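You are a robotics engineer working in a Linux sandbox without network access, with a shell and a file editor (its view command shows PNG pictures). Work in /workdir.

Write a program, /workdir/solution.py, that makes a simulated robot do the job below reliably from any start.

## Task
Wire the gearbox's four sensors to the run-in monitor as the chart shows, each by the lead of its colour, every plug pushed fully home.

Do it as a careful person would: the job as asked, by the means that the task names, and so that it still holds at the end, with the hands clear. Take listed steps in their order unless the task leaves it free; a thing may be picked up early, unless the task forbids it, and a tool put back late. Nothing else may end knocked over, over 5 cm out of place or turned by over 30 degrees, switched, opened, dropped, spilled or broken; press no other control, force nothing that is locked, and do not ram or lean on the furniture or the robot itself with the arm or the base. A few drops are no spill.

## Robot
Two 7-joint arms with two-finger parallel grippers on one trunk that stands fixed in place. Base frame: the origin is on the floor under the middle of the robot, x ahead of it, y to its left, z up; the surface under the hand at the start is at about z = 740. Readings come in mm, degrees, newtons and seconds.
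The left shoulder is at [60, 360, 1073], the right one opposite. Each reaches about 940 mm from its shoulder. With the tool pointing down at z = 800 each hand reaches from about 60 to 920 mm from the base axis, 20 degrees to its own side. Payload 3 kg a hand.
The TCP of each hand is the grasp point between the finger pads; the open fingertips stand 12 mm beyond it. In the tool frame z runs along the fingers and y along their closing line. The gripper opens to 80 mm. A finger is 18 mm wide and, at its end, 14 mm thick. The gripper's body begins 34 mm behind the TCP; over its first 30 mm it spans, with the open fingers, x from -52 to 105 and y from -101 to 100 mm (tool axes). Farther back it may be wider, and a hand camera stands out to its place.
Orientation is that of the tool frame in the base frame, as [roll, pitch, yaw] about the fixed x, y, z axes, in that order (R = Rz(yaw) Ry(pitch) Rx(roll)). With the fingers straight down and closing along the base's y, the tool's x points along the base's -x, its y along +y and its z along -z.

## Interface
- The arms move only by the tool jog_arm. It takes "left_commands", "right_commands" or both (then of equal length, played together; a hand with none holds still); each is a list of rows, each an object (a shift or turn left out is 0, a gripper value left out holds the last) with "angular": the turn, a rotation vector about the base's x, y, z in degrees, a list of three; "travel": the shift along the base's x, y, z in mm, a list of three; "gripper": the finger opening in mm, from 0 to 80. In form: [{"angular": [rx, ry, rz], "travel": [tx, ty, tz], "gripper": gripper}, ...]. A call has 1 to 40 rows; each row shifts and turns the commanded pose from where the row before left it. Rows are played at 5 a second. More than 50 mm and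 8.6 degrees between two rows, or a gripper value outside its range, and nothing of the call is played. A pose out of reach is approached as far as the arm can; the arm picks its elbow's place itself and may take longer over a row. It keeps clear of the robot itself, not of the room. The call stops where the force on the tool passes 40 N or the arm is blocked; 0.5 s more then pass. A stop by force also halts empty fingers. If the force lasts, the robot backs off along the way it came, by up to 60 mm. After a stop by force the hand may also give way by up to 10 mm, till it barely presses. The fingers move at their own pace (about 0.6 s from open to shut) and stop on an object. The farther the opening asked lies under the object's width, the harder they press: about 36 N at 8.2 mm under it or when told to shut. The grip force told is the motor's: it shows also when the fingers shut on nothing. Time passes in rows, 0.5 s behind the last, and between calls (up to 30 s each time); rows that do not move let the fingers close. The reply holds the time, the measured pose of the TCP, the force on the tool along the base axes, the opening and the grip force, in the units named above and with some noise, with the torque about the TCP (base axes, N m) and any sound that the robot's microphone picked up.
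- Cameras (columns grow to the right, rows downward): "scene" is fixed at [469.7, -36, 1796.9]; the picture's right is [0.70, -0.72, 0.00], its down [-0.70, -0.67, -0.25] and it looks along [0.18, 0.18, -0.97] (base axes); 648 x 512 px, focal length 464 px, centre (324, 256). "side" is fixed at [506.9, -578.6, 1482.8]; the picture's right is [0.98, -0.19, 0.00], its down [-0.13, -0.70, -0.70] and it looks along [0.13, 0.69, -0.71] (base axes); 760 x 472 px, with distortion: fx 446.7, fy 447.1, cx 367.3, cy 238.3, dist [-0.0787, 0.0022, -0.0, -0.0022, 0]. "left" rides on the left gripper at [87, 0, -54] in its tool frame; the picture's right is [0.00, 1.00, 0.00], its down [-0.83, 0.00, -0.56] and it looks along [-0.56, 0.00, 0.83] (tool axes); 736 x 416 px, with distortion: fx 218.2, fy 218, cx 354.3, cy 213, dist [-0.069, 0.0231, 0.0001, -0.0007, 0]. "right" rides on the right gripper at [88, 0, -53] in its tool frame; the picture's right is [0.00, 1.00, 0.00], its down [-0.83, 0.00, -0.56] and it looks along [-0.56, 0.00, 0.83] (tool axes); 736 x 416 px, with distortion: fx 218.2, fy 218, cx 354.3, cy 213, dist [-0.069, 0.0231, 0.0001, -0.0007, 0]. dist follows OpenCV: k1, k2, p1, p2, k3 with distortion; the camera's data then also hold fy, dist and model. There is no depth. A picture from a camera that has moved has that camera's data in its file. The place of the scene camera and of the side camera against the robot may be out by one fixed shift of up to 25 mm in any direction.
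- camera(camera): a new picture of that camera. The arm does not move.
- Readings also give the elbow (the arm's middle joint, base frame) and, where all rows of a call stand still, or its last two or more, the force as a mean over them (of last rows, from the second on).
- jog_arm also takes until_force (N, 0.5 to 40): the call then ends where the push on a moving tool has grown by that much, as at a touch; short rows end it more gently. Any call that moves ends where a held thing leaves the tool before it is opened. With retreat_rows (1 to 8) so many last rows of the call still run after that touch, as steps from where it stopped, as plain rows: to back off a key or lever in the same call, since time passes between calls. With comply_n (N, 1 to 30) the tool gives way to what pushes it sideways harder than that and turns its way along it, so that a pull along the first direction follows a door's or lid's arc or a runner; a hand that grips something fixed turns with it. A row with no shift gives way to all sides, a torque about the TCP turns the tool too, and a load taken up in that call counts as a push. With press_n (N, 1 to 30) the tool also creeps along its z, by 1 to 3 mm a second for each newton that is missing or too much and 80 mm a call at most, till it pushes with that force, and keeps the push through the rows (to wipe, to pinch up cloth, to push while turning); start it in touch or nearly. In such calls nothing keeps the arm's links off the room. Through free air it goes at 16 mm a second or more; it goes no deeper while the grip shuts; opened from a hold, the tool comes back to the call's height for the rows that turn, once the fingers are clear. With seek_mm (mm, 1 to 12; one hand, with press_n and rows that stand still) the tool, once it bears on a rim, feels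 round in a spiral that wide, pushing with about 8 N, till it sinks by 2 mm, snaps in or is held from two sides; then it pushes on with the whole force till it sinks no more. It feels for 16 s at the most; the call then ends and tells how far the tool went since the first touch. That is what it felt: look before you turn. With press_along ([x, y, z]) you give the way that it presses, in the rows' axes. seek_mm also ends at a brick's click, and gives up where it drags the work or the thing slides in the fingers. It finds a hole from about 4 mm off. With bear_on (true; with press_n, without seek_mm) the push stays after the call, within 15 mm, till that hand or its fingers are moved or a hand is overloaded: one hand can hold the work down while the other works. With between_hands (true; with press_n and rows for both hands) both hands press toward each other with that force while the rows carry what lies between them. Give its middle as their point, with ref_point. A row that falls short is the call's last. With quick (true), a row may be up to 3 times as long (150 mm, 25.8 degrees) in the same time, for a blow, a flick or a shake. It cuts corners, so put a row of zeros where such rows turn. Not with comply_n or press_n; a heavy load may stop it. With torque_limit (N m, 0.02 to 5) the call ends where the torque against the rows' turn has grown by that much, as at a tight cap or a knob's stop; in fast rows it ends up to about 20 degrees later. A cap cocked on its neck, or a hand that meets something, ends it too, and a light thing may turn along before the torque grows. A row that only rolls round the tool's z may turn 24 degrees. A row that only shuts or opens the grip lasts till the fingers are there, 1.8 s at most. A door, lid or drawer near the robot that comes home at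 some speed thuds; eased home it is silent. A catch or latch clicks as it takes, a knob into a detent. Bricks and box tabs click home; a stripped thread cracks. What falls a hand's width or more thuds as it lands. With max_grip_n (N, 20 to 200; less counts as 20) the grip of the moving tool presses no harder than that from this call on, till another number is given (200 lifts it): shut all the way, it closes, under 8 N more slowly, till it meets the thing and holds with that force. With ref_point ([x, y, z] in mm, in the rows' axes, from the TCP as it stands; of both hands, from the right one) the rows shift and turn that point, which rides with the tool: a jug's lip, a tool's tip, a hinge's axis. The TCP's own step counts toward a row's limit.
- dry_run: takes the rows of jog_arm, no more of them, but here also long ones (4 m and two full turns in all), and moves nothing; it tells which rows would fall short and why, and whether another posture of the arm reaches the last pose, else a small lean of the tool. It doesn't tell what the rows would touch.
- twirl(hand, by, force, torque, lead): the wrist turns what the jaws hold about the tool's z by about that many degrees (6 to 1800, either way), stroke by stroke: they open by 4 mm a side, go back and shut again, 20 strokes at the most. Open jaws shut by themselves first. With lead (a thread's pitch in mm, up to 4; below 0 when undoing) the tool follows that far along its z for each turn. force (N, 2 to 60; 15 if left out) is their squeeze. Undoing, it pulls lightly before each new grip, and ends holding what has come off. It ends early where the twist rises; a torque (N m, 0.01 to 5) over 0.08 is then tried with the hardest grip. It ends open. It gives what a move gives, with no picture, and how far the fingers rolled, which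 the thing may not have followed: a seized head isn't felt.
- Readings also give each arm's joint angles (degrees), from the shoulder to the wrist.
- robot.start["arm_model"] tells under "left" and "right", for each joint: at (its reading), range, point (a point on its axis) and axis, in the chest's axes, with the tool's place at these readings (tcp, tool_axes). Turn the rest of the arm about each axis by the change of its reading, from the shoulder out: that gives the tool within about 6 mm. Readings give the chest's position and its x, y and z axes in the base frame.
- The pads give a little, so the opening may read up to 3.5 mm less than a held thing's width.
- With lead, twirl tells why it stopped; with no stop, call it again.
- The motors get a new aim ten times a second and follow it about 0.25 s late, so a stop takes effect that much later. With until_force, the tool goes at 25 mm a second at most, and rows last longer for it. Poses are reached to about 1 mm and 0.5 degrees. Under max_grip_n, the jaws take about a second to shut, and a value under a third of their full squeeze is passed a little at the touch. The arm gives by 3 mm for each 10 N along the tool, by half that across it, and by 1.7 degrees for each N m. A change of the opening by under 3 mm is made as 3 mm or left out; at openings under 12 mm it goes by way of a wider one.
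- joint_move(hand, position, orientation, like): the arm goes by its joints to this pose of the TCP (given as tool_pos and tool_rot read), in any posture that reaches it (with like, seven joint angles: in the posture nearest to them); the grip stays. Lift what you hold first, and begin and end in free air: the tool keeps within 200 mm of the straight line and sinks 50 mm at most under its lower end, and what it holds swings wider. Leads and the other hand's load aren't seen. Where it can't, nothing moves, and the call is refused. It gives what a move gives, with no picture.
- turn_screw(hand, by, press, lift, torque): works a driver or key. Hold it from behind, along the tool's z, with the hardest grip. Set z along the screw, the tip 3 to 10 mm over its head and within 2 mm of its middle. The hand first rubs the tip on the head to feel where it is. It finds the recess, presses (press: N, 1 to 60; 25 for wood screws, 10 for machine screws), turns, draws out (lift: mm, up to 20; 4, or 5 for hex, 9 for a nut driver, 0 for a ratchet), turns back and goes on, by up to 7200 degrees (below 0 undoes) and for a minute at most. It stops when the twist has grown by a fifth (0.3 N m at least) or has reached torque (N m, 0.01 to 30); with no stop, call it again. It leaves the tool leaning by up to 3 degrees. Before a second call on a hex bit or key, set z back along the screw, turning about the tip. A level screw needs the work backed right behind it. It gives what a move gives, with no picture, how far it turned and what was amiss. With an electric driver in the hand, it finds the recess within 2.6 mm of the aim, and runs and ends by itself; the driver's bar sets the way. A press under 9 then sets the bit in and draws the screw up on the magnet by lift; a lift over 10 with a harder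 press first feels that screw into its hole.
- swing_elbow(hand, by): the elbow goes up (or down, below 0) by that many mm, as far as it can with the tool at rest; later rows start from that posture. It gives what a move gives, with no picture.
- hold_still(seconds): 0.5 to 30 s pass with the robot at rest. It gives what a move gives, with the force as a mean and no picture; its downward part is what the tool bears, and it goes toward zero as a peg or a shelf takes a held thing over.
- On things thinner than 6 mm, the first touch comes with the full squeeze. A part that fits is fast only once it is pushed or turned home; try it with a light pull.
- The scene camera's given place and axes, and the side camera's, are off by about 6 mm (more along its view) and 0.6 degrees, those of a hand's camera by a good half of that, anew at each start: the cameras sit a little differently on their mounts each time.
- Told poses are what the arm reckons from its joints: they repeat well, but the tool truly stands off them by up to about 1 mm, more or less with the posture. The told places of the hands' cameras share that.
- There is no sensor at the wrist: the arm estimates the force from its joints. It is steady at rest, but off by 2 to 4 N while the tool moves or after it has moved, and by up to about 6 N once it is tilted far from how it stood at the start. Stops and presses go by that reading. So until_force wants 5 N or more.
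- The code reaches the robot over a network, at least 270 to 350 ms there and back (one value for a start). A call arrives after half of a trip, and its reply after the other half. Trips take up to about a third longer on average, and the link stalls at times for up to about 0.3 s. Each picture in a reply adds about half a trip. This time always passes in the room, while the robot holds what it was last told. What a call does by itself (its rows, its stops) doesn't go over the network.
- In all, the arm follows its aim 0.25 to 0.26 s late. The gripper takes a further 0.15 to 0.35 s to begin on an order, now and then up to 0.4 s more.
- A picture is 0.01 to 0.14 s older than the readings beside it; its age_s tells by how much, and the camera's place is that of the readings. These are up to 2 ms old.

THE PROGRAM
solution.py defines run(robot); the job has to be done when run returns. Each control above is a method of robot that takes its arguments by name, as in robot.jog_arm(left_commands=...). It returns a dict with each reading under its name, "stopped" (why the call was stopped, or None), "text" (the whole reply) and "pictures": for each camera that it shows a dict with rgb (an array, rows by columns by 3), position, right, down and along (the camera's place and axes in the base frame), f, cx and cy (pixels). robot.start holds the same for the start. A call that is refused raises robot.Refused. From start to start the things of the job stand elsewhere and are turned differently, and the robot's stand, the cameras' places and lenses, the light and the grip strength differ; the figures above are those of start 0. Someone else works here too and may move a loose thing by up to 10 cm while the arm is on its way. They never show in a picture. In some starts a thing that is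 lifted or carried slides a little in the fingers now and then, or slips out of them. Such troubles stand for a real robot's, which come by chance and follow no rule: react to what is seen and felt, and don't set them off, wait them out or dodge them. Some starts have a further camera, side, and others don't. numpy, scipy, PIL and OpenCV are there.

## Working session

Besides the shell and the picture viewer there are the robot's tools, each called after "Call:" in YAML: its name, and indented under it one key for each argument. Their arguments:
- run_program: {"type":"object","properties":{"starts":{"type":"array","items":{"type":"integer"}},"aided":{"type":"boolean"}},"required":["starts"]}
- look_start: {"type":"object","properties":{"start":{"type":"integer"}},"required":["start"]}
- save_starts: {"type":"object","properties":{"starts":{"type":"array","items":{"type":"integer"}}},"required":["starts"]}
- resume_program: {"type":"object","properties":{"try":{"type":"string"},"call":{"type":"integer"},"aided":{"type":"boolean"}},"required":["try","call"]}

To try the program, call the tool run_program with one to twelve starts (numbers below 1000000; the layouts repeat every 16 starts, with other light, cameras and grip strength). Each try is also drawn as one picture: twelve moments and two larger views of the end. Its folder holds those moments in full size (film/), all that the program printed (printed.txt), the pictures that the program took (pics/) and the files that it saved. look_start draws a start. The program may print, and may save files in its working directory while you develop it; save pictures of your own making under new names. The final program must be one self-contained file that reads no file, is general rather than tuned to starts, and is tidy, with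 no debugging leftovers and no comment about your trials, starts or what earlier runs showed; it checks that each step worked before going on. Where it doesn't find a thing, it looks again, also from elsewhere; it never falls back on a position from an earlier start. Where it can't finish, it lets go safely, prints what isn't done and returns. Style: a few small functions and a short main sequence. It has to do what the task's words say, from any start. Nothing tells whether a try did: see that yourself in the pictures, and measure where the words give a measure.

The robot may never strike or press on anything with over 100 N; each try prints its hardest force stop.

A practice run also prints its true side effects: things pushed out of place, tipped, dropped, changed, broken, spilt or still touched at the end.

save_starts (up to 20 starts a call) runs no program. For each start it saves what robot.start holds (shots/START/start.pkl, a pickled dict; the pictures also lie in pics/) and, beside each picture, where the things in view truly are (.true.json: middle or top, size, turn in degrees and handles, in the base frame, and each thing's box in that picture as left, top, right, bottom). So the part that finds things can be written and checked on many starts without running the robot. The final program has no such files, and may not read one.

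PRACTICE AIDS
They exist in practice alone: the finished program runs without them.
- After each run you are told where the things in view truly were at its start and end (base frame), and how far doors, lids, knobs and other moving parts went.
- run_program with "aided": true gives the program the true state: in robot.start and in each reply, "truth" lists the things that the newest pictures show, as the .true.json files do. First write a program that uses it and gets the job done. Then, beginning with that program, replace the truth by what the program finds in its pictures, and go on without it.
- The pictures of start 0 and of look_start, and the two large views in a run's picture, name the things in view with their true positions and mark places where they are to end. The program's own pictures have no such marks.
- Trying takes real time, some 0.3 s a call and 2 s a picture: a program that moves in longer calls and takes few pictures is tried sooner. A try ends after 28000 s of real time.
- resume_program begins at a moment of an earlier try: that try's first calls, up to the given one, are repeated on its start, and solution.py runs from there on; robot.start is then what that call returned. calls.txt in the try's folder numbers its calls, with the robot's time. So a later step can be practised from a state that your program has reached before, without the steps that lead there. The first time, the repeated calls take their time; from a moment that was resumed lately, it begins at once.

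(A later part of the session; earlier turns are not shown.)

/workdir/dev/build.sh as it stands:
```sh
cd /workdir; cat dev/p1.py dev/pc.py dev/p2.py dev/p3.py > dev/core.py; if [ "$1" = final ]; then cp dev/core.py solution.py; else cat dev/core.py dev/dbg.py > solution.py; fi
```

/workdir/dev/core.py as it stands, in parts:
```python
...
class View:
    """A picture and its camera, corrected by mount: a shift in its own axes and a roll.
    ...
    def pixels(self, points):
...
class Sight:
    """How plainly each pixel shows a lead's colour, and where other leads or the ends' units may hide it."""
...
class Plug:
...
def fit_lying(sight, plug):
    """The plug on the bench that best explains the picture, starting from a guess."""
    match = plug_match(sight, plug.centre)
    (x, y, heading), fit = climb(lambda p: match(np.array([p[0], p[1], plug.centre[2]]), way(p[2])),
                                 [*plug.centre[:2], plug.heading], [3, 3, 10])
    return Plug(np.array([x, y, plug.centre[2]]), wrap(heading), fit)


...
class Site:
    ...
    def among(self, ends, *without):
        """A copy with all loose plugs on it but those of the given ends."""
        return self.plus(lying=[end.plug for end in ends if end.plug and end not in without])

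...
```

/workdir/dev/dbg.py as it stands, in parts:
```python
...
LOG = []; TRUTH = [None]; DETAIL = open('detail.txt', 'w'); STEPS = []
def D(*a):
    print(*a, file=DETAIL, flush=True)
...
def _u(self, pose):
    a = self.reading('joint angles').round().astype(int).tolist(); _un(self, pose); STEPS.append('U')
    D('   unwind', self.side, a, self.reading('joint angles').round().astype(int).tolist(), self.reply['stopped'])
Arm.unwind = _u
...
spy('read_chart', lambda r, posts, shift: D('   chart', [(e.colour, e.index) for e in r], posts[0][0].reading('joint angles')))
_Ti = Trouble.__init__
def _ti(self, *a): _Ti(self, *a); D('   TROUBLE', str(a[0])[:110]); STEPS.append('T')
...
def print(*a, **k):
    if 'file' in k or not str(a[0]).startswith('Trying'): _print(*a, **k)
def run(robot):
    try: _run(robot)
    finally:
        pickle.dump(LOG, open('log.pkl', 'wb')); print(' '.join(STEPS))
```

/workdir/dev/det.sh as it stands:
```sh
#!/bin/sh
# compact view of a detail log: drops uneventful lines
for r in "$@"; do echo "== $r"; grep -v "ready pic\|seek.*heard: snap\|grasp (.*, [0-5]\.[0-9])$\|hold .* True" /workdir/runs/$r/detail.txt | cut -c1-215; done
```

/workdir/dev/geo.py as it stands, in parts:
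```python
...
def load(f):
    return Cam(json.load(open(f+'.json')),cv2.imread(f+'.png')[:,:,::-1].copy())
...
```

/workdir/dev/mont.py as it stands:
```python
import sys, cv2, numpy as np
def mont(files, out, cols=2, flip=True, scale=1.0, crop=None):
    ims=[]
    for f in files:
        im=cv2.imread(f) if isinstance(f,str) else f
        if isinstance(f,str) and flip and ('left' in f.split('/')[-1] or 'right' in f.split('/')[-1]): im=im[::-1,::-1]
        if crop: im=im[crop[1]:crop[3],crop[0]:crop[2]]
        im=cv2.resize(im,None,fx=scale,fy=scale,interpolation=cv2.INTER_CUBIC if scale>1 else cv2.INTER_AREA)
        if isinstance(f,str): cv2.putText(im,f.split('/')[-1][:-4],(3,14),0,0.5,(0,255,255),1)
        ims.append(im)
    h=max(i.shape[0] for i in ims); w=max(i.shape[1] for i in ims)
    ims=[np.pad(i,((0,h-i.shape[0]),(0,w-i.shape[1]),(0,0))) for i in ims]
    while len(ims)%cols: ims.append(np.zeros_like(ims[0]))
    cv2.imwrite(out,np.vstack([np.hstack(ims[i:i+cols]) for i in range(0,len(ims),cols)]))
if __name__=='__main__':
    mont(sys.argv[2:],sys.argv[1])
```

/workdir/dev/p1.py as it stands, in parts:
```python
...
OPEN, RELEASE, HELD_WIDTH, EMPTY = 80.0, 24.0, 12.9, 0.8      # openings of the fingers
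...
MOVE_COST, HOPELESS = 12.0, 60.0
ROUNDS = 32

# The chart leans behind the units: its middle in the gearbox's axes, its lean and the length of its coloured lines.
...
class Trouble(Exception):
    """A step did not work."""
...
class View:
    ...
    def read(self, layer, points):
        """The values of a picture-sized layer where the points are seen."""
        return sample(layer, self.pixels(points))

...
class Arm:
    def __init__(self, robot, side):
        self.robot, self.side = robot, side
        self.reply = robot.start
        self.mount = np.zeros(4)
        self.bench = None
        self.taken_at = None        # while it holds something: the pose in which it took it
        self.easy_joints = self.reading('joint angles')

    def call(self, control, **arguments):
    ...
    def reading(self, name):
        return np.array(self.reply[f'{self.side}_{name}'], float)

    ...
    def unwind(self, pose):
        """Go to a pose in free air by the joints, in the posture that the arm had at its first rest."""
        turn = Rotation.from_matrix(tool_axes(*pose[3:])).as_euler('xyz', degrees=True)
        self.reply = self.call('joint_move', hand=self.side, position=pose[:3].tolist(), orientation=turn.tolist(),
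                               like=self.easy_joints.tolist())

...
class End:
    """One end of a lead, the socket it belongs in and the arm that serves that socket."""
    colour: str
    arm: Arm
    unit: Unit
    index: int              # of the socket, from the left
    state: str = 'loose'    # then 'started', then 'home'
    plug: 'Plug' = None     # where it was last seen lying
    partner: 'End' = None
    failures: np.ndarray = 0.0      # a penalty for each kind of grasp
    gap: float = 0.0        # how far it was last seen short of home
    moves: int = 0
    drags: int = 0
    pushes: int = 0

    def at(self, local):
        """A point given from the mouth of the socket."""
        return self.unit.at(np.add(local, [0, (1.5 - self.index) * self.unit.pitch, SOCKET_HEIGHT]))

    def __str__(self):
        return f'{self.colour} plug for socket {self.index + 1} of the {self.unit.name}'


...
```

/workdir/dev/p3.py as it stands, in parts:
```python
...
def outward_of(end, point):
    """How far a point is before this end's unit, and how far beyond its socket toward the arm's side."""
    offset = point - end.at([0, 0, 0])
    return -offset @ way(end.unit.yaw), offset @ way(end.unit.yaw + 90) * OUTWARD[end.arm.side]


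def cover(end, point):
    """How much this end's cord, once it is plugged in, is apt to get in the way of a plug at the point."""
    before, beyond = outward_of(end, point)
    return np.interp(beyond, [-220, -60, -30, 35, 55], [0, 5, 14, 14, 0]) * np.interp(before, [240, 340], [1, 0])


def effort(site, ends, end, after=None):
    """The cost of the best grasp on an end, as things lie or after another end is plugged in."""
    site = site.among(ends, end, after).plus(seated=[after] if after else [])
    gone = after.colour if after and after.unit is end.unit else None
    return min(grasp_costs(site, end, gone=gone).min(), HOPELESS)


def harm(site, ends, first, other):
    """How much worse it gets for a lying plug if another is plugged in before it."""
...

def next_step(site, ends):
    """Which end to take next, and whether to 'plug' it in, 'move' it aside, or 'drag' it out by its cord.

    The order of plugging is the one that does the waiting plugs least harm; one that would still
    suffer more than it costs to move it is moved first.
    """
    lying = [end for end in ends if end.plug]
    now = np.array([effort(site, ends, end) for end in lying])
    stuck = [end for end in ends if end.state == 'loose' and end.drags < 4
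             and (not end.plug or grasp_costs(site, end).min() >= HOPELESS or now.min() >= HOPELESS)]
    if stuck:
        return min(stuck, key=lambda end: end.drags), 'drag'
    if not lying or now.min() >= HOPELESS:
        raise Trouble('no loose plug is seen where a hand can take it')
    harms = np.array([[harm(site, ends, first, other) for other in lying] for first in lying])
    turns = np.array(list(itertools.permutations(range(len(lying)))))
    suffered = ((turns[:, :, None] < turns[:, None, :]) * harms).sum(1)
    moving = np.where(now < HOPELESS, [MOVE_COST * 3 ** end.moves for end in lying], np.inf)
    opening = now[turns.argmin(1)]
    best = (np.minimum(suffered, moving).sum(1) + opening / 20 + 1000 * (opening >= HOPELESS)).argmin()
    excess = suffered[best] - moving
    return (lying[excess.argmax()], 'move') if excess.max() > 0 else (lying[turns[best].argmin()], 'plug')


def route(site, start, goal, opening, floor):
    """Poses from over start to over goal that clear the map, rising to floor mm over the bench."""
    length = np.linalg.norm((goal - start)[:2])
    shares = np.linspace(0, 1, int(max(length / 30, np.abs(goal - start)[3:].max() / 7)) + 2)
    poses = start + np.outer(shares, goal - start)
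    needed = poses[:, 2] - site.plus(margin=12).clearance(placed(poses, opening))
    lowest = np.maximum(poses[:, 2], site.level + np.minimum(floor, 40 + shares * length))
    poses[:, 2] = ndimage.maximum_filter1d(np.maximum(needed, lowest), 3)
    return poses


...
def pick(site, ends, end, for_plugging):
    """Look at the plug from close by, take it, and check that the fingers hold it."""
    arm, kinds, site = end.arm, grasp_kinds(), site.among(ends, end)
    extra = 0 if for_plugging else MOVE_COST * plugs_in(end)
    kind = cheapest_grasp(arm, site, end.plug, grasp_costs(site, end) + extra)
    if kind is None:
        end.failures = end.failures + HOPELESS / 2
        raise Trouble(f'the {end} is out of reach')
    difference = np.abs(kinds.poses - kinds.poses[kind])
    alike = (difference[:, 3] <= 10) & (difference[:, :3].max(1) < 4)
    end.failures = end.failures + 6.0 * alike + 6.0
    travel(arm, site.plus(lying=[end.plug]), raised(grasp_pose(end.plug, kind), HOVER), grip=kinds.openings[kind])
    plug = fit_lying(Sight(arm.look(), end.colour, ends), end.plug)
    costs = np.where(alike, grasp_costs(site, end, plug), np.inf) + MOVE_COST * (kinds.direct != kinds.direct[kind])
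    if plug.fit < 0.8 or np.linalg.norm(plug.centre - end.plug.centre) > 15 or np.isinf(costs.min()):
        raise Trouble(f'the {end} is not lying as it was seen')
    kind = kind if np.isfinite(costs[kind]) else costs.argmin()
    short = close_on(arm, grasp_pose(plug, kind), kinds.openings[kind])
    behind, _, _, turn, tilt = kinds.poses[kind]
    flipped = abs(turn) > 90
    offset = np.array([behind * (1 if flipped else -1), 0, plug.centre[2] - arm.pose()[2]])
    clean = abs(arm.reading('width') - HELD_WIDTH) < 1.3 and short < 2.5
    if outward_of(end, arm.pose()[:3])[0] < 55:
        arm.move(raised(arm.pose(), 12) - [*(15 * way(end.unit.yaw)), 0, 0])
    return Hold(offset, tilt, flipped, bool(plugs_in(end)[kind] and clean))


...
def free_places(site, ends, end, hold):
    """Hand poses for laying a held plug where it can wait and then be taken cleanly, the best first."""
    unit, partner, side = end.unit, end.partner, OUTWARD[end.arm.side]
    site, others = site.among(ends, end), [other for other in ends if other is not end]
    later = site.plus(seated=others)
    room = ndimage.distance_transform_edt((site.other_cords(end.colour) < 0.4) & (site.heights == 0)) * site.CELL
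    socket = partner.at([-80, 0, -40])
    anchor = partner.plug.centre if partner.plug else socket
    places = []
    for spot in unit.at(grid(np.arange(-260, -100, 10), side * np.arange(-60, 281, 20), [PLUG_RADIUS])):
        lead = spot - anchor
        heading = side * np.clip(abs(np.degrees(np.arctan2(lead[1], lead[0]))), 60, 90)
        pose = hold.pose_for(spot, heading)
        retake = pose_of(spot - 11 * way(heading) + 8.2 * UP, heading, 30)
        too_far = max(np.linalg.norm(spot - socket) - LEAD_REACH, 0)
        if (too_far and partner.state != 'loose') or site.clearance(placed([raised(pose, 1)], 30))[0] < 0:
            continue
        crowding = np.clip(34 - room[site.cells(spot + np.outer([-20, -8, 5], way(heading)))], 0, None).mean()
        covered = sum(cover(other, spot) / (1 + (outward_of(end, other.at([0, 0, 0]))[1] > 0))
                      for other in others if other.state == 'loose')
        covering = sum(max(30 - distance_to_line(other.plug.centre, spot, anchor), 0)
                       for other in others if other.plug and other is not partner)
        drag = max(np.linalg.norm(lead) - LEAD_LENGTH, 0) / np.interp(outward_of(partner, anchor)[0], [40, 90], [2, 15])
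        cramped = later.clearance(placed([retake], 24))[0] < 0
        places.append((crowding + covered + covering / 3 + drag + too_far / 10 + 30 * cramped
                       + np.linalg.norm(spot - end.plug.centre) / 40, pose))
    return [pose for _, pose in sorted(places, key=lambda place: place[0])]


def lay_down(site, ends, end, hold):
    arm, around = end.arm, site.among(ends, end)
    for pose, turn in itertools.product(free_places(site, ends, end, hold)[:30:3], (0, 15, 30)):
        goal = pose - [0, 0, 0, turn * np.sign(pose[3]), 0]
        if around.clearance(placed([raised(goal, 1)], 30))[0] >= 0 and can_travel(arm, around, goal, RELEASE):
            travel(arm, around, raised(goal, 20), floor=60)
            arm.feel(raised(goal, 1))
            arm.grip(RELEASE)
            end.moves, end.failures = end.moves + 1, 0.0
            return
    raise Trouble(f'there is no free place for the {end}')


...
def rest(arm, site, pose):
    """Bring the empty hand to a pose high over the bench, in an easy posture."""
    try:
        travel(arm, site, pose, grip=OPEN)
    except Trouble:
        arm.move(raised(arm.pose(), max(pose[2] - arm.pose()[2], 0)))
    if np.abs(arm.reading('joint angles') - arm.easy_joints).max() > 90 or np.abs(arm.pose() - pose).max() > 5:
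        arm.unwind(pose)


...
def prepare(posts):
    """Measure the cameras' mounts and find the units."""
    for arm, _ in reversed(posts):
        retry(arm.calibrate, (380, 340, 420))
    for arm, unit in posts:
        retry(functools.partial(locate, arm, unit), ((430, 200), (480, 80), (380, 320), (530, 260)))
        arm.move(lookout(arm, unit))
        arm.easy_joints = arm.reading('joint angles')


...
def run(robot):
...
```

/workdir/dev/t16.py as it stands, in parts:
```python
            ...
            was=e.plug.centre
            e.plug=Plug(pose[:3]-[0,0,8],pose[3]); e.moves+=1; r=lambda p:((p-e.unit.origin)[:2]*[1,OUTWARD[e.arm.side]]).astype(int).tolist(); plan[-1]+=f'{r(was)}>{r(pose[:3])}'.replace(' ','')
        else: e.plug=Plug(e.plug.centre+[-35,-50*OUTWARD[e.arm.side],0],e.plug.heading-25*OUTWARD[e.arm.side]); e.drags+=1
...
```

```bash
cd /workdir && sh dev/det.sh 022_start66 | tail -n +70; sh dev/det.sh 022_start64 022_start65 022_start69 022_start70 | grep -v "^t=\|-> plug\|chart"
```

```text
     jog r 931.2 36 [ 655.3 -134.1  790.7    0.6   29. ] [-4.9  1.3  1.6] 12.8 ['stopped in row 6: force passed its limit at 43 N (the readings are from after the stop)']
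     jog r 955.6 seek [ 654.3 -135.7  795.1    1.6   30.4] [-6.7 14.8  2.8] 12.8 ['went [2.0, -1.4, 2.7]']
     jog r 958.8 36 [ 659.4 -135.3  794.8    1.3   29.9] [-4.5 -0.8  2. ] 12.8 ['heard: snap', 'stopped in row 12: force passed its limit at 40 N (the readings are from after the stop)']
t=974.1 pic68 rg[-147,-27]89
  -> plug rg
   grasp ([-3.0, 0.0, 9.3, -20.0, 0.0], 22.2)
   hold [  3.    0.  -12.4] False 14.9
     jog l 1004.6 12 [537.4 143.2 800.4  76.7   0.3] [ 6.5 -2.3  0.2] 14.3 ['stopped in row 4: force rose']
   TROUBLE the left arm stopped in row 4 (left hand): the force on the tool changed by as much as was asked; the commande
     jog l 1006.8 12 [543.1 121.8 799.5  61.7   0.1] [ 0.3  1.  -0.2] 3.6 ['heard: pop']
     jog l 1009.4 10 [544.9 121.4 770.3  61.7   0.1] [-1.3 -0.7  2.6] 3.6 ['stopped in row 8: force rose']
   TROUBLE the left hand has met something on its way down
   inspect pic71 rm:-0.9 ym:-1.5 gg:-0.4 gm:-1.1 bg:-1.0 bm:-1.3
t=1038.5 pic73 rg[-134,-15]-106 yg[-24,-21]32
  -> drag yg
   grasp ([-40.0, 0.0, 7.65449273936192, 0.0, 20.0], 22.0)
   cord left [594.8 108.4 755.   -5.4  20. ] 124 34
   dragged [array([485.4,  69.9, 768.9,  -2.6,  20.1])]
t=1081.4 pic75 rg[-141,-7]54 yg[-109,-54]14
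  -> plug rg
   grasp ([-9.0, 0.0, 7.65449273936192, -30.0, 20.0], 20.6)
t=1139.0 pic78 yg[-80,-48]18
  -> plug yg
   grasp ([-9.0, 0.0, 7.65449273936192, -30.0, 20.0], 11.9)
   hold [  9.    0.  -11.3] False 12.8
   laid [-170,-10] [759.2  90.1  30.1]
t=1188.8 pic81 yg[-173,1]65
  -> plug yg
   inspect pic84 rg:-1.2 rm:-0.6 yg:-1.2 ym:-0.9 gg:0.9 gm:-0.4 bg:-0.6 bm:-1.0
== 022_start64
  -> move bg
   grasp ([-3.0, 0.0, 7.65449273936192, 200.0, 20.0], 17.4)
   hold [-3.   0.  -7.9] False 13.0
   laid [-110,177] [756.5 -90.1  20.2]
     jog l 169.3 seek [655.2 211.2 797.4  -1.4  17.5] [0.6 0.8 0.6] 12.8 ['went [4.1, 1.8, 4.3]', 'stopped in row 5: sank']
     jog l 172.6 36 [660.1 210.4 794.7  -1.2  16.4] [-3.9  0.7  3.5] 12.8 ['heard: snap', 'stopped in row 12: force rose']
   grasp ([-9.0, 0.0, 8.192304845413265, 70.0, 30.0], 10.0)
     jog r 240.1 seek [646.1  67.7 792.    0.4  29.3] [-1.4 -2.9  1.3] 12.6 ['went [3.3, -0.1, -1.3]', 'stopped in row 5: sank']
     jog r 243.6 36 [650.4  69.  790.7   0.2  28.4] [-5.3 -3.4  5.2] 12.8 ['stopped in row 13: force rose']
     jog r 245.5 36 [655.2  68.2 789.6  -0.4  27.6] [ 4.  -2.9  2.9] 12.8 ['stopped in row 6: force passed its limit at 44 N (the readings are from after the stop)']
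     jog r 259.2 seek [654.5  68.1 789.    0.4  28.8] [-0.5 -1.1 -0.9] 12.8 ['went [5.7, -0.4, -4.2]', 'stopped in row 5: sank']
     jog r 261.9 36 [655.9  68.7 788.9   0.2  28.6] [-1.6 -1.2  2.6] 13.0 ['stopped in row 9: force rose']
     jog r 264.0 36 [657.   68.8 789.3  -0.1  28.5] [-4.1 -4.2  3.4] 13.0 ['stopped in row 6: force passed its limit at 40 N (the readings are from after the stop)']
   NOT IN
   laid [-109,152] [756.7 -89.5  29.9]
   unwind right [64, 15, -42, 111, 15, 70, 15] [-18, 16, 46, 111, -6, 69, 30] None
  -> move rg
   grasp ([-9.0, 0.0, 7.65449273936192, -70.0, 20.0], 17.8)
   laid [-191,90] [755.7  89.9  20.2]
   grasp ([-9.0, 0.0, 7.65449273936192, 60.0, 20.0], 6.6)
   hold [ 9.   0.  -7.3] False 12.8
   laid [-170,9] [755.4  90.1  19.9]
   inspect pic51 rg:-0.6 rm:-0.1 yg:-1.1 ym:0.3 gg:-0.3 gm:-0.2 bg:-0.9 bm:-1.0
== 022_start65
  -> move bg
   grasp ([-3.0, 0.0, 5.300000000000001, 0.0, 0.0], 13.8)
   TROUBLE the blue plug for socket 2 of the gearbox is not lying as it was seen
   inspect pic18 
  -> move bg
   grasp ([-3.0, 0.0, 7.65449273936192, 180.0, 20.0], 21.8)
   hold [-3.   0.  -8.2] False 13.0
   laid [-140,218] [757.2 -89.9  19.9]
   grasp ([-3.0, 0.0, 8.192304845413265, 140.0, 30.0], 19.6)
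   hold [-3.   0.  -8.5] False 13.0
   laid [-110,77] [756.2  92.8  29.9]
   grasp ([-9.0, 0.0, 7.65449273936192, 70.0, 20.0], 8.1)
   TROUBLE the yellow plug for socket 3 of the gearbox is not lying as it was seen
   inspect pic41 rm:-1.1 ym:-1.1 gg:-0.4 bm:-0.7
   unwind right [-119, -21, 139, 104, 18, 73, 13] [-16, 23, 46, 103, -11, 72, 34] None
   grasp ([-9.0, 0.0, 7.65449273936192, 70.0, 20.0], 21.6)
   TROUBLE the yellow plug for socket 3 of the gearbox is not lying as it was seen
   inspect pic49 rm:-1.1 ym:-1.0 gg:-0.6 gm:-0.7 bm:-0.5
   grasp ([-9.0, 0.0, 7.65449273936192, -60.0, 20.0], 17.3)
     jog l 666.8 seek [651.3 221.7 792.8  -1.8  17.5] [-0.5  0.5  0.6] 12.8 ['went [6.1, 2.1, 0.3]', 'stopped in row 5: sank']
     jog l 670.5 36 [659.4 220.7 791.4  -2.   16.3] [-3.   0.1  1.8] 13.0 ['heard: snap', 'stopped in row 14: force rose']
   grasp ([-3.0, 0.0, 9.3, -10.0, 0.0], 17.0)
   hold [ 3.   0.  -9.4] False 13.6
   laid [-160,97] [758.2  89.5  -0.4]
   inspect pic63 rg:-1.3 rm:-0.9 yg:0.8 ym:-1.0 gg:-0.3 gm:-0.7 bg:-0.6 bm:-0.4
== 022_start69
   grasp ([-11.0, 0.0, 8.192304845413265, 10.0, 30.0], 12.0)
   grasp ([-9.0, 0.0, 8.192304845413265, 70.0, 30.0], 6.3)
     jog r 236.3 seek [694.5 -83.3 799.4   0.2  29.7] [-0.1 -1.7  0.3] 0.0 ['went [2.2, 3.2, 4.2]', 'stopped in row 5: the held thing left the tool']
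   NOT IN
   laid [-170,-8] [759.1 -90.2  29.9]
   grasp ([-3.0, 0.0, 7.65449273936192, 160.0, 20.0], 17.9)
   hold [-3.   0.  -9.6] False 10.2
   laid [-159,97] [758.4  91.   20. ]
  -> move rg
   grasp ([-3.0, 0.0, 9.3, 30.0, 0.0], 23.5)
     jog l 343.7 None [642.9 267.7 765.2 125.7  -0.1] [ 0.1  1.8 -0.8] 4.5 ['stopped in row 1: force passed its limit at 40 N (the readings are from after the stop)']
   hold [  3.    0.  -17.9] False 4.5
   laid [-210,96] [765.5  89.8   0.2]
  -> move bg
   grasp ([-11.0, 0.0, 7.65449273936192, 0.0, 20.0], 12.0)
   laid [-110,69] [755.1  90.4  19.9]
  -> move yg
   grasp ([-11.0, 0.0, 7.65449273936192, 0.0, 20.0], 12.0)
   laid [-260,-52] [755.3  90.   19.8]
   unwind left [51, 17, -54, 112, 13, 71, -9] [-37, 14, 41, 112, -8, 70, 7] None
   grasp ([-3.0, 0.0, 7.65449273936192, -70.0, 20.0], 18.7)
   hold [ 3.   0.  -8.2] False 12.6
   laid [-160,96] [755.9  90.3  19.8]
   unwind right [70, 28, -60, 103, 28, 76, 1] [-12, 19, 35, 105, -7, 71, 24] None
   inspect pic57 rg:-1.9 rm:-0.7 yg:-1.4 ym:-0.9 gg:-0.5 gm:-0.2 bg:-1.1 bm:-1.0
== 022_start70
  -> drag gm
   grasp ([-40.0, 0.0, 8.192304845413265, 40.0, 30.0], 25.8)
   cord right [750.6 112.8 755.2 -16.3  30. ] 194 30
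   dragged [array([516.5,   2. , 769. ,  -8.1,  30.2])]
   grasp ([-3.0, 0.0, 9.3, -10.0, 0.0], 21.2)
   TROUBLE the yellow plug for socket 3 of the gearbox is not lying as it was seen
   inspect pic29 rm:-0.3 ym:-0.6 gm:0.1
  -> move rg
   grasp ([-3.0, 0.0, 7.65449273936192, 0.0, 20.0], 12.8)
   hold [ 3.   0.  -7.7] False 13.2
   laid [-200,97] [755.9  90.4  19.9]
   grasp ([-3.0, 0.0, 9.3, -60.0, 0.0], 31.9)
     jog l 455.3 10 [634.1 303.2 759.2   7.5  -0.3] [2.7 1.1 3.6] 79.9 ['stopped in row 8: force rose']
   hold [  3.    0.  -12.5] False 12.9
   laid [-260,-24] [761.   89.8  -0.3]
   TROUBLE the blue plug for socket 2 of the gearbox is not lying as it was seen
   inspect pic49 rm:-0.3 yg:-1.2 ym:-0.3 gg:-1.0 gm:0.4 bm:0.0
   grasp ([-9.0, 0.0, 8.192304845413265, -30.0, 30.0], 9.0)
   TROUBLE the blue plug for socket 2 of the gearbox is not lying as it was seen
   inspect pic54 rm:-0.4 yg:-1.0 ym:-0.2 gg:-0.9 gm:0.4 bm:-0.0
   grasp ([-9.0, 0.0, 7.65449273936192, -50.0, 20.0], 16.2)
   inspect pic62 rg:-1.7 rm:-0.2 yg:-1.3 ym:-0.1 gg:-1.2 gm:0.6 bg:-1.6 bm:-0.1
```

```bash
cd /workdir && grep -n -B3 -A2 "not lying" runs/022_start65/detail.txt runs/022_start70/detail.txt | cut -c16-200 | grep -v inspect; cat > dev/t24.py <<'E'
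import pickle,sys,cv2,numpy as np
sys.path.insert(0,'dev')
from mont import mont
ims=[]
for a in sys.argv[1:]:
    run,*ns=a.split(':'); log=pickle.load(open(f'runs/{run}/log.pkl','rb'))
    for n in ns:
        im=np.ascontiguousarray(np.asarray(log[int(n)]['pic']['rgb'])[:,100:620]); cv2.putText(im,f"{run[-7:]}:{n} {log[int(n)]['tag']}",(5,20),0,.6,(255,255,0),1); ims.append(im)
ims+=[ims[0]*0]*(-len(ims)%3)
cv2.imwrite('v/a.png',np.vstack([np.hstack(ims[i:i+3]) for i in range(0,len(ims),3)])[...,::-1])
E
python3 dev/t24.py 022_start65:17:40:48 022_start70:28:48:53
```

```text
5/detail.txt-2-t=69.1 pic15 rg[-98,107]114 rm[-16,145]-87 yg[-160,40]85 ym[-208,217]-95 gg[-177,135]85 gm[-217,125]-94 bg[-45,180]88 bm[-112,75]-97
5/detail.txt-3-  -> move bg
5/detail.txt-4-   grasp ([-3.0, 0.0, 5.300000000000001, 0.0, 0.0], 13.8)
5/detail.txt:5:   TROUBLE the blue plug for socket 2 of the gearbox is not lying as it was seen
5/detail.txt-7-t=110.8 pic20 rg[-98,106]110 rm[-15,145]-77 yg[-161,40]86 ym[-208,218]-95 gg[-178,134]87 gm[-217,123]-94 bg[-46,179]94 bm[-112,75]-95

5/detail.txt-37-t=465.0 pic38 rg[-136,60]109 yg[-159,70]75 gm[-217,128]-75 bg[-141,228]103
5/detail.txt-38-  -> plug yg
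5/detail.txt-39-   grasp ([-9.0, 0.0, 7.65449273936192, 70.0, 20.0], 8.1)
5/detail.txt:40:   TROUBLE the yellow plug for socket 3 of the gearbox is not lying as it was seen
5/detail.txt-42-t=505.9 pic43 rg[-137,63]106 yg[-158,72]75 gm[-216,129]-75 bg[-141,228]103

5/detail.txt-48-t=573.6 pic46 rg[-137,63]105 yg[-158,72]76 bg[-141,228]103
5/detail.txt-49-  -> plug yg
5/detail.txt-50-   grasp ([-9.0, 0.0, 7.65449273936192, 70.0, 20.0], 21.6)
5/detail.txt:51:   TROUBLE the yellow plug for socket 3 of the gearbox is not lying as it was seen
5/detail.txt-53-t=614.1 pic51 rg[-137,61]111 yg[-158,71]76 bg[-141,228]103

0/detail.txt-22-t=286.4 pic26 rg[-172,-101]26 yg[-150,54]77 gg[-123,87]71 bg[-106,67]52 bm[-117,165]-66
0/detail.txt-23-  -> plug yg
0/detail.txt-24-   grasp ([-3.0, 0.0, 9.3, -10.0, 0.0], 21.2)
0/detail.txt:25:   TROUBLE the yellow plug for socket 3 of the gearbox is not lying as it was seen
0/detail.txt-27-t=325.0 pic31 rg[-172,-101]31 yg[-151,53]77 gg[-123,86]73 bg[-105,67]46 bm[-118,165]-67

0/detail.txt-53-t=605.2 pic46 rg[-214,81]79 bg[-79,76]53
0/detail.txt-54-  -> plug bg
0/detail.txt-55-   grasp ([-11.0, 0.0, 7.65449273936192, 0.0, 20.0], 0.0)
0/detail.txt:56:   TROUBLE the blue plug for socket 2 of the gearbox is not lying as it was seen
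0/detail.txt-58-t=643.7 pic51 rg[-213,83]78 bg[-78,76]53
0/detail.txt-59-  -> plug bg
0/detail.txt-60-   grasp ([-9.0, 0.0, 8.192304845413265, -30.0, 30.0], 9.0)
0/detail.txt:61:   TROUBLE the blue plug for socket 2 of the gearbox is not lying as it was seen
0/detail.txt-63-t=680.0 pic56 rg[-213,82]78 bg[-78,76]54
```

View /workdir/v/a.png

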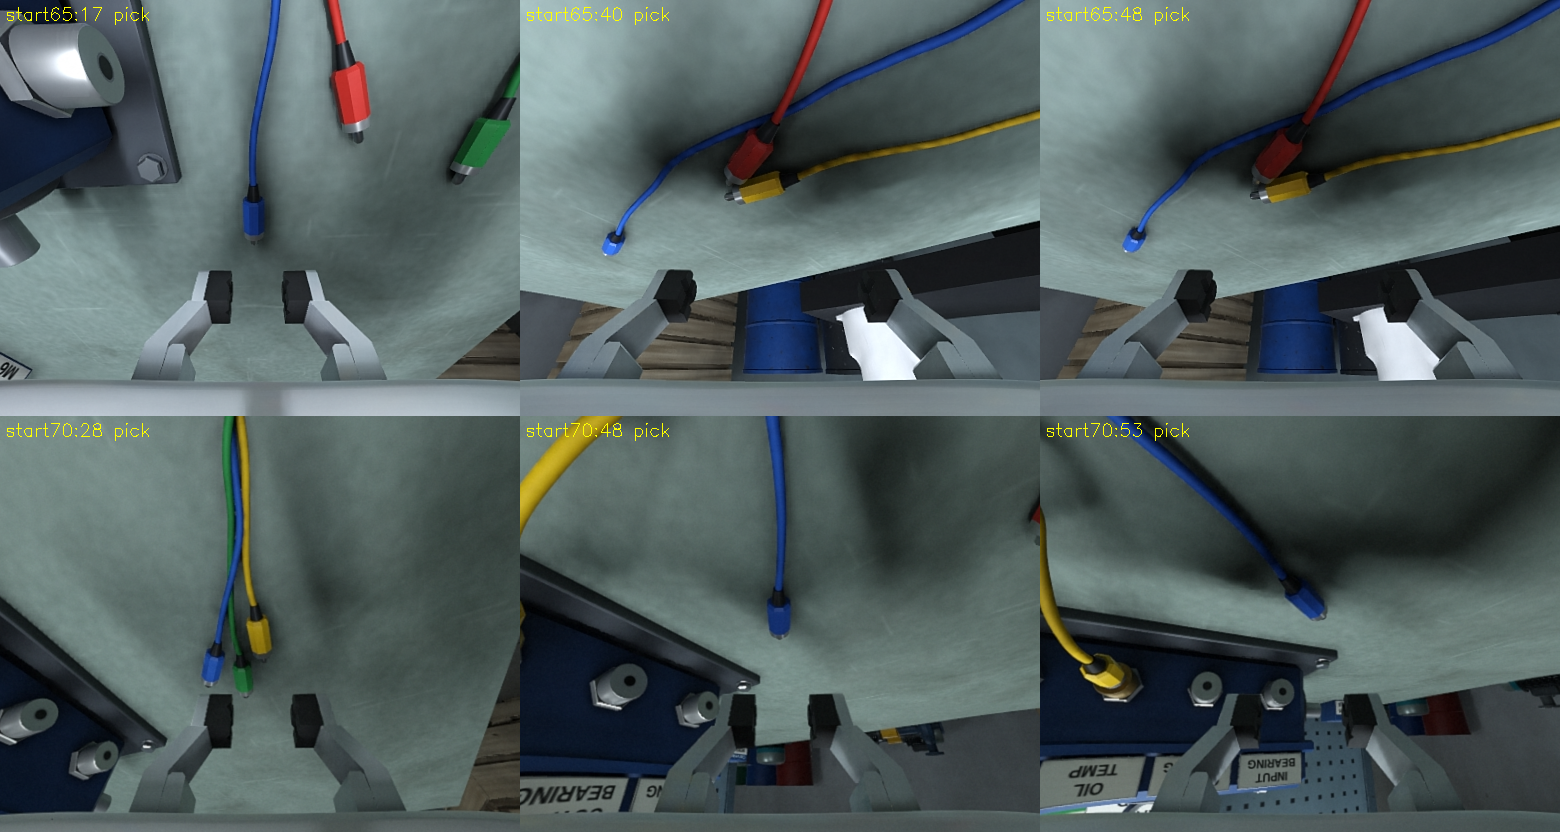

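```bash
cd /workdir && cat > dev/t25.py <<'E'
import pickle,sys,cv2,numpy as np
sys.path.insert(0,'dev')
from core import *
np.set_printoptions(suppress=True,precision=1)
cases=[('022_start65',17,'blue',(685-45,250+180),88),('022_start65',40,'yellow',(685-159,320),75),('022_start65',48,'yellow',(685-158,322),76),
('022_start70',28,'yellow',(785-150,304),77),('022_start70',48,'blue',(785-79,326),53),('022_start70',53,'blue',(785-78,326),53)]
ims=[]
for run,n,c,xy,h in cases:
    l=pickle.load(open(f'runs/{run}/log.pkl','rb'))[n]
    v=View(l['pic'],l['mount'],l['bench']); s=Sight(v,c)
    p=fit_lying(s,Plug(np.array([*xy,747.5]),h)); print(run,n,p, l['bench'])
    u,w=v.pixels(p.centre).astype(int)
    a=v.rgb[w-40:w+40,u-40:u+40]; b=np.dstack([s.layer,s.layer,np.maximum(s.layer,s.hidden*.5)])[w-40:w+40,u-40:u+40]*255
    ims.append(cv2.resize(np.vstack([a,b]),None,fx=3,fy=3,interpolation=0))
cv2.imwrite('v/a.png',np.hstack(ims)[...,::-1].astype(np.uint8))
E
python3 dev/t25.py
```

```text
022_start65 17 Plug(centre=array([641.4, 429.9, 747.5]), heading=np.float64(87.7906923661003), fit=np.float64(0.9929329653455229)) [105. 121. 120.]
022_start65 40 Plug(centre=array([529.6, 321. , 747.5]), heading=np.float64(79.46251277194938), fit=np.float64(0.9889391081760633)) [102. 118. 117.]
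022_start65 48 Plug(centre=array([529.3, 321.3, 747.5]), heading=np.float64(79.57267232469627), fit=np.float64(0.9878816140728179)) [106. 123. 122.]
022_start70 28 Plug(centre=array([635.5, 305. , 747.5]), heading=np.float64(74.5534037467338), fit=np.float64(0.9771113257440788)) [ 98. 115. 110.]
022_start70 48 Plug(centre=array([706.4, 325.2, 747.5]), heading=np.float64(54.7620829702181), fit=np.float64(0.9954779451272133)) [ 90. 105. 101.]
022_start70 53 Plug(centre=array([705.4, 325.6, 747.5]), heading=np.float64(53.47970204627063), fit=np.float64(0.9946574167655153)) [ 90. 105. 101.]
```

View /workdir/v/a.png

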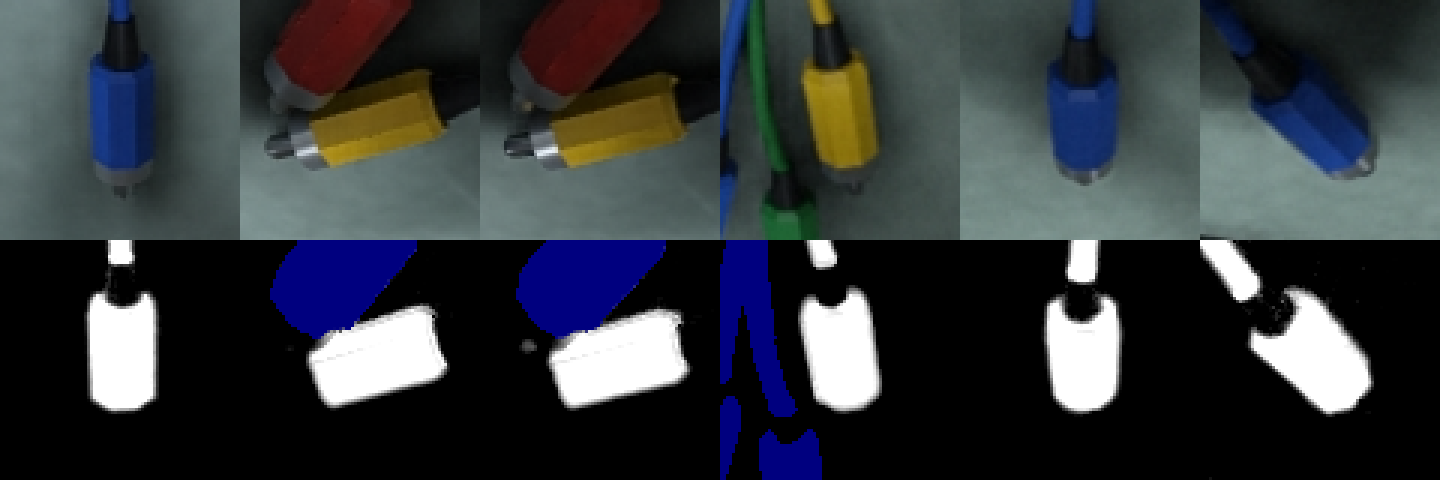

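```bash
cd /workdir && python3 - <<'E'
p1=open('dev/p1.py').read(); p3=open('dev/p3.py').read()
def sub(s,a,b):
    assert s.count(a)==1,(s.count(a),a); return s.replace(a,b)
p1=sub(p1,"ROUNDS = 32\n","ROUNDS = 45\nEASY_JOINTS = [0, 0, 0, 125, 0, 65, 0]      # elbow upright, wrist untwisted\n")
p1=sub(p1,"        self.easy_joints = self.reading('joint angles')\n","")
p1=sub(p1,"like=self.easy_joints.tolist())","like=EASY_JOINTS)")
p1=sub(p1,"in the posture that the arm had at its first rest.","in an easy posture.")
p1=sub(p1,"""    moves: int = 0
""","""    laid_at: tuple = ()     # the places it was moved to
""")
p3=sub(p3,"        arm.easy_joints = arm.reading('joint angles')\n","")
p3=sub(p3,"np.abs(arm.reading('joint angles') - arm.easy_joints).max() > 90","np.abs(arm.reading('joint angles')[::2]).max() > 40")
p3=sub(p3,"""    before, beyond = outward_of(end, point)
    return np.interp(beyond, [-220, -60, -30, 35, 55], [0, 5, 14, 14, 0])""","""    before, beyond = outward_of(end, point)
    loop = max(35, outward_of(end, end.plug.centre)[1] / 3) if end.plug else 35
    return np.interp(beyond, [-220, -60, -30, loop, loop + 20], [0, 5, 14, 14, 0])""")
p3=sub(p3,"gone=gone).min(), HOPELESS)","gone=gone).min(), 2 * HOPELESS)")
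a=p3.index('def next_step('); b=p3.index('def route(')
p3=p3[:a]+'''def rescue(site, ends, efforts):
    """The step that frees a plug which is hidden or cannot be taken as it lies; None if there is none."""
    stuck = [end for end in ends if end.state == 'loose' and efforts.get(end, HOPELESS) >= HOPELESS]
    free = sorted((end for end in efforts if end not in stuck and len(end.laid_at) < 3), key=efforts.get)
    for end, neighbour in itertools.product(stuck, free):
        if end.plug and effort(site, [other for other in ends if other is not neighbour], end) < HOPELESS:
            return neighbour, 'move'
    end = min(stuck, key=lambda end: end.drags, default=None)
    return (end, 'drag') if end and end.drags < 5 else None


def next_step(site, ends):
    """Which end to take next, and whether to 'plug' it in, 'move' it aside, or 'drag' it out by its cord.

    Stuck plugs are freed first.  The order of plugging is the one that does the waiting plugs
    least harm; one that would still suffer more than it costs to move it is moved first.
    """
    efforts = {end: effort(site, ends, end) for end in ends if end.plug}
    if step := rescue(site, ends, efforts):
        return step
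    lying, now = list(efforts), np.array(list(efforts.values()))
    if not (now < HOPELESS).any():
        raise Trouble('no loose plug is seen where a hand can take it')
    harms = np.array([[harm(site, ends, first, other) for other in lying] for first in lying])
    turns = np.array(list(itertools.permutations(range(len(lying)))))
    suffered = ((turns[:, :, None] < turns[:, None, :]) * harms).sum(1)
    moving = np.where(now < HOPELESS, [MOVE_COST * 3 ** len(end.laid_at) for end in lying], np.inf)
    opening = now[turns.argmin(1)]
    best = (np.minimum(suffered, moving).sum(1) + opening / 20 + 1000 * (opening >= HOPELESS)).argmin()
    excess = suffered[best] - moving
    return (lying[excess.argmax()], 'move') if excess.max() > 0 else (lying[turns[best].argmin()], 'plug')


'''+p3[b:]
p3=sub(p3,"end.failures + 6.0 * alike + 6.0","end.failures + 6.0 * alike + 9.0")
p3=sub(p3,"""    if plug.fit < 0.8 or np.linalg.norm(plug.centre - end.plug.centre) > 15 or np.isinf(costs.min()):
        raise Trouble(f'the {end} is not lying as it was seen')
    kind = kind if np.isfinite(costs[kind]) else costs.argmin()
""","""    cramped = np.isinf(costs.min())
    if plug.fit < 0.8 or np.linalg.norm(plug.centre - end.plug.centre) > (4.5 if cramped else 15):
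        raise Trouble(f'the {end} is not lying as it was seen')
    if cramped:
        plug.heading = end.plug.heading
    elif np.isinf(costs[kind]):
        kind = costs.argmin()
""")
p3=sub(p3,"""        places.append((crowding + covered + covering / 3 + drag + too_far / 10 + 30 * cramped
""","""        tried = sum(np.linalg.norm(spot - place) < 45 for place in end.laid_at[:-1])
        places.append((crowding + covered + covering / 3 + drag + too_far / 10 + 30 * cramped + 15 * tried
""")
p3=sub(p3,"""    arm, around = end.arm, site.among(ends, end)
""","""    arm, around = end.arm, site.among(ends, end)
    if arm.reading('width') < EMPTY:
        raise Trouble(f'the {end} has slipped from the fingers')
""")
p3=sub(p3,"end.moves, end.failures = end.moves + 1, 0.0","end.laid_at, end.failures = (*end.laid_at, goal[:3]), 0.0")
open('dev/p1.py','w').write(p1); open('dev/p3.py','w').write(p3)
s=open('dev/dbg.py').read()
s=s.replace("_Ti = Trouble.__init__","""_ns = next_step
def next_step(site, ends):
    cp = {e: copy.copy(e) for e in ends}
    for e in cp.values(): e.arm = SimpleNamespace(side=e.arm.side); e.partner = cp[e.partner]
    STATES.append((len(LOG) - 2, {c: v.astype(np.float16) for c, v in site.cords.items()}, [dict(colour=e.colour, side=e.arm.side, unit=(e.unit.origin, e.unit.yaw), index=e.index, state=e.state, plug=e.plug and (e.plug.centre, e.plug.heading), failures=e.failures, laid_at=e.laid_at, drags=e.drags) for e in ends]))
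    return _ns(site, ends)
STATES = []
_Ti = Trouble.__init__""")
s=s.replace("    cp = {e: copy.copy(e) for e in ends}\n    for e in cp.values(): e.arm = SimpleNamespace(side=e.arm.side); e.partner = cp[e.partner]\n","")
s=s.replace("pickle.dump(LOG, open('log.pkl', 'wb'));","pickle.dump(LOG, open('log.pkl', 'wb')); pickle.dump(STATES, open('states.pkl', 'wb'));")
s=s.replace("STEPS.append('U')","pass").replace("    D('   unwind', self.side","    if np.abs(a)[::2].max() > 90 or self.reply['stopped']: D('   unwind', self.side")
open('dev/dbg.py','w').write(s)
E
sh dev/build.sh
sed -i 's/e.moves+=1/e.laid_at+=(pose[:3],)/' dev/t16.py; cat dev/t13.py | head -20; python3 dev/t16.py
```

```text
import sys, pickle, glob; sys.path.insert(0,'dev')
from p1 import *
np.set_printoptions(suppress=True,precision=2,linewidth=160)
def logs():
    for s in range(16,32):
        log,u=pickle.load(open(glob.glob(f'runs/01[01]_start{s}/log.pkl')[0],'rb')); yield s,log,u
if __name__=='__main__':
  from collections import defaultdict
  st=defaultdict(list)
  for s,log,u in logs():
    for l in log:
        if l['tag']=='survey' or l['tag'].startswith('hover'):
            v=View(l['pic'],l['mount']); b=np.median(v.rgb[:200,200:540].reshape(-1,3),0)+1
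            n=cv2.GaussianBlur(v.rgb,(0,0),.7)/b
            hsv=cv2.cvtColor(n.astype(np.float32),cv2.COLOR_RGB2HSV)
            if l['tag']=='survey':
                bb=hsv[30:150,200:540].reshape(-1,3); st['bench'].append(np.percentile(bb[:,1],[50,90,95]))
            for t in l['truth']:
                if 'plug' in t['name'] and (l['tag']=='survey' or l['tag'][6:]==t['name']):
                    p=v.pixels(np.array(t['centre'])+[0,0,3])
0 2.5 1.1 0.88 [] rg:20 rm:1 bg:6 bm:12 yg:0 ym:1 gg:0 gm:0 
     yg:move[-151,2]>[-149,1] bg:move[-38,156]>[-108,180] gg rm rg gm bm ym yg bg
1 2.4 0.7 0.83 [] rg:1 rm:19 bg:6 bm:1 yg:0 ym:2 gg:0 gm:12 
     bg:move[-46,180]>[-230,159] bm rm gg gm ym yg rg bg
2 2.4 0.8 0.82 [] rg:12 rm:0 bg:19 bm:6 yg:0 ym:1 gg:1 gm:1 
     rg:move[-129,38]>[-159,100] bm gg yg ym rm bg rg gm
3 2.3 0.7 0.91 [] rg:4 rm:0 bg:7 bm:0 yg:24 ym:1 gg:0 gm:12 
     rg:move[-79,34]>[-220,99] bm gm rm bg ym yg rg gg
4 2.4 0.8 0.87 [] rg:0 rm:1 bg:0 bm:8 yg:0 ym:15 gg:0 gm:0 
     rg:move[-184,26]>[-259,101] yg bm bg gg rm rg ym gm
5 2.2 0.7 0.92 [] rg:24 rm:12 bg:22 bm:6 yg:0 ym:6 gg:0 gm:13 
     gg gm rm yg rg bm bg ym
6 2.2 0.1 0.89 [] rg:7 rm:3 bg:4 bm:8 yg:2 ym:6 gg:0 gm:120 
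     gm:drag rg:move[-44,4]>[-180,99] ym rm gg bg yg rg gm bm
7 2.2 0.1 0.85 [] rg:120 rm:14 bg:22 bm:0 yg:0 ym:28 gg:0 gm:0 
     bg:move[-61,25]>[-180,59] ym:move[-28,66]>[-219,121] rg:move[-34,18]>[-169,-40] gm bm rm bg rg yg ym gg
8 2.3 0.7 0.9 [] rg:22 rm:17 bg:6 bm:4 yg:2 ym:1 gg:0 gm:1 
     bm rm gg yg bg gm ym rg
9 2.1 0.1 0.86 [] rg:17 rm:120 bg:3 bm:5 yg:0 ym:1 gg:0 gm:0 
     rm:drag gm:move[-181,14]>[-157,162] rm bm ym yg bg rg gg gm
10 2.3 0.8 0.88 [] rg:11 rm:17 bg:0 bm:4 yg:0 ym:1 gg:0 gm:2 
     bm rm gg rg gm ym yg bg
11 2.4 0.8 0.87 [] rg:6 rm:6 bg:2 bm:0 yg:0 ym:1 gg:0 gm:0 
     rg:move[-50,97]>[-189,81] rm gg bm bg yg rg ym gm
12 2.4 0.7 0.86 [] rg:16 rm:0 bg:0 bm:4 yg:0 ym:1 gg:0 gm:1 
     rg:move[-58,32]>[-220,119] bg bm rm yg rg gm gg ym
13 2.0 0.1 0.88 [] rg:1 rm:1 bg:14 bm:120 yg:22 ym:5 gg:3 gm:20 
     bm:drag yg:move[-29,10]>[-179,0] bg:move[5,232]>[-129,220] ym bm gg rm rg yg gm bg
14 2.3 0.7 0.9 [] rg:6 rm:0 bg:0 bm:0 yg:0 ym:7 gg:0 gm:0 
     rg:move[-50,55]>[-139,120] bm bg yg gg gm ym rm rg
15 2.4 0.7 0.9 [] rg:18 rm:14 bg:6 bm:1 yg:0 ym:0 gg:0 gm:1 
     rm:move[-62,159]>[-259,40] rg bm bg rm gm yg ym gg
```

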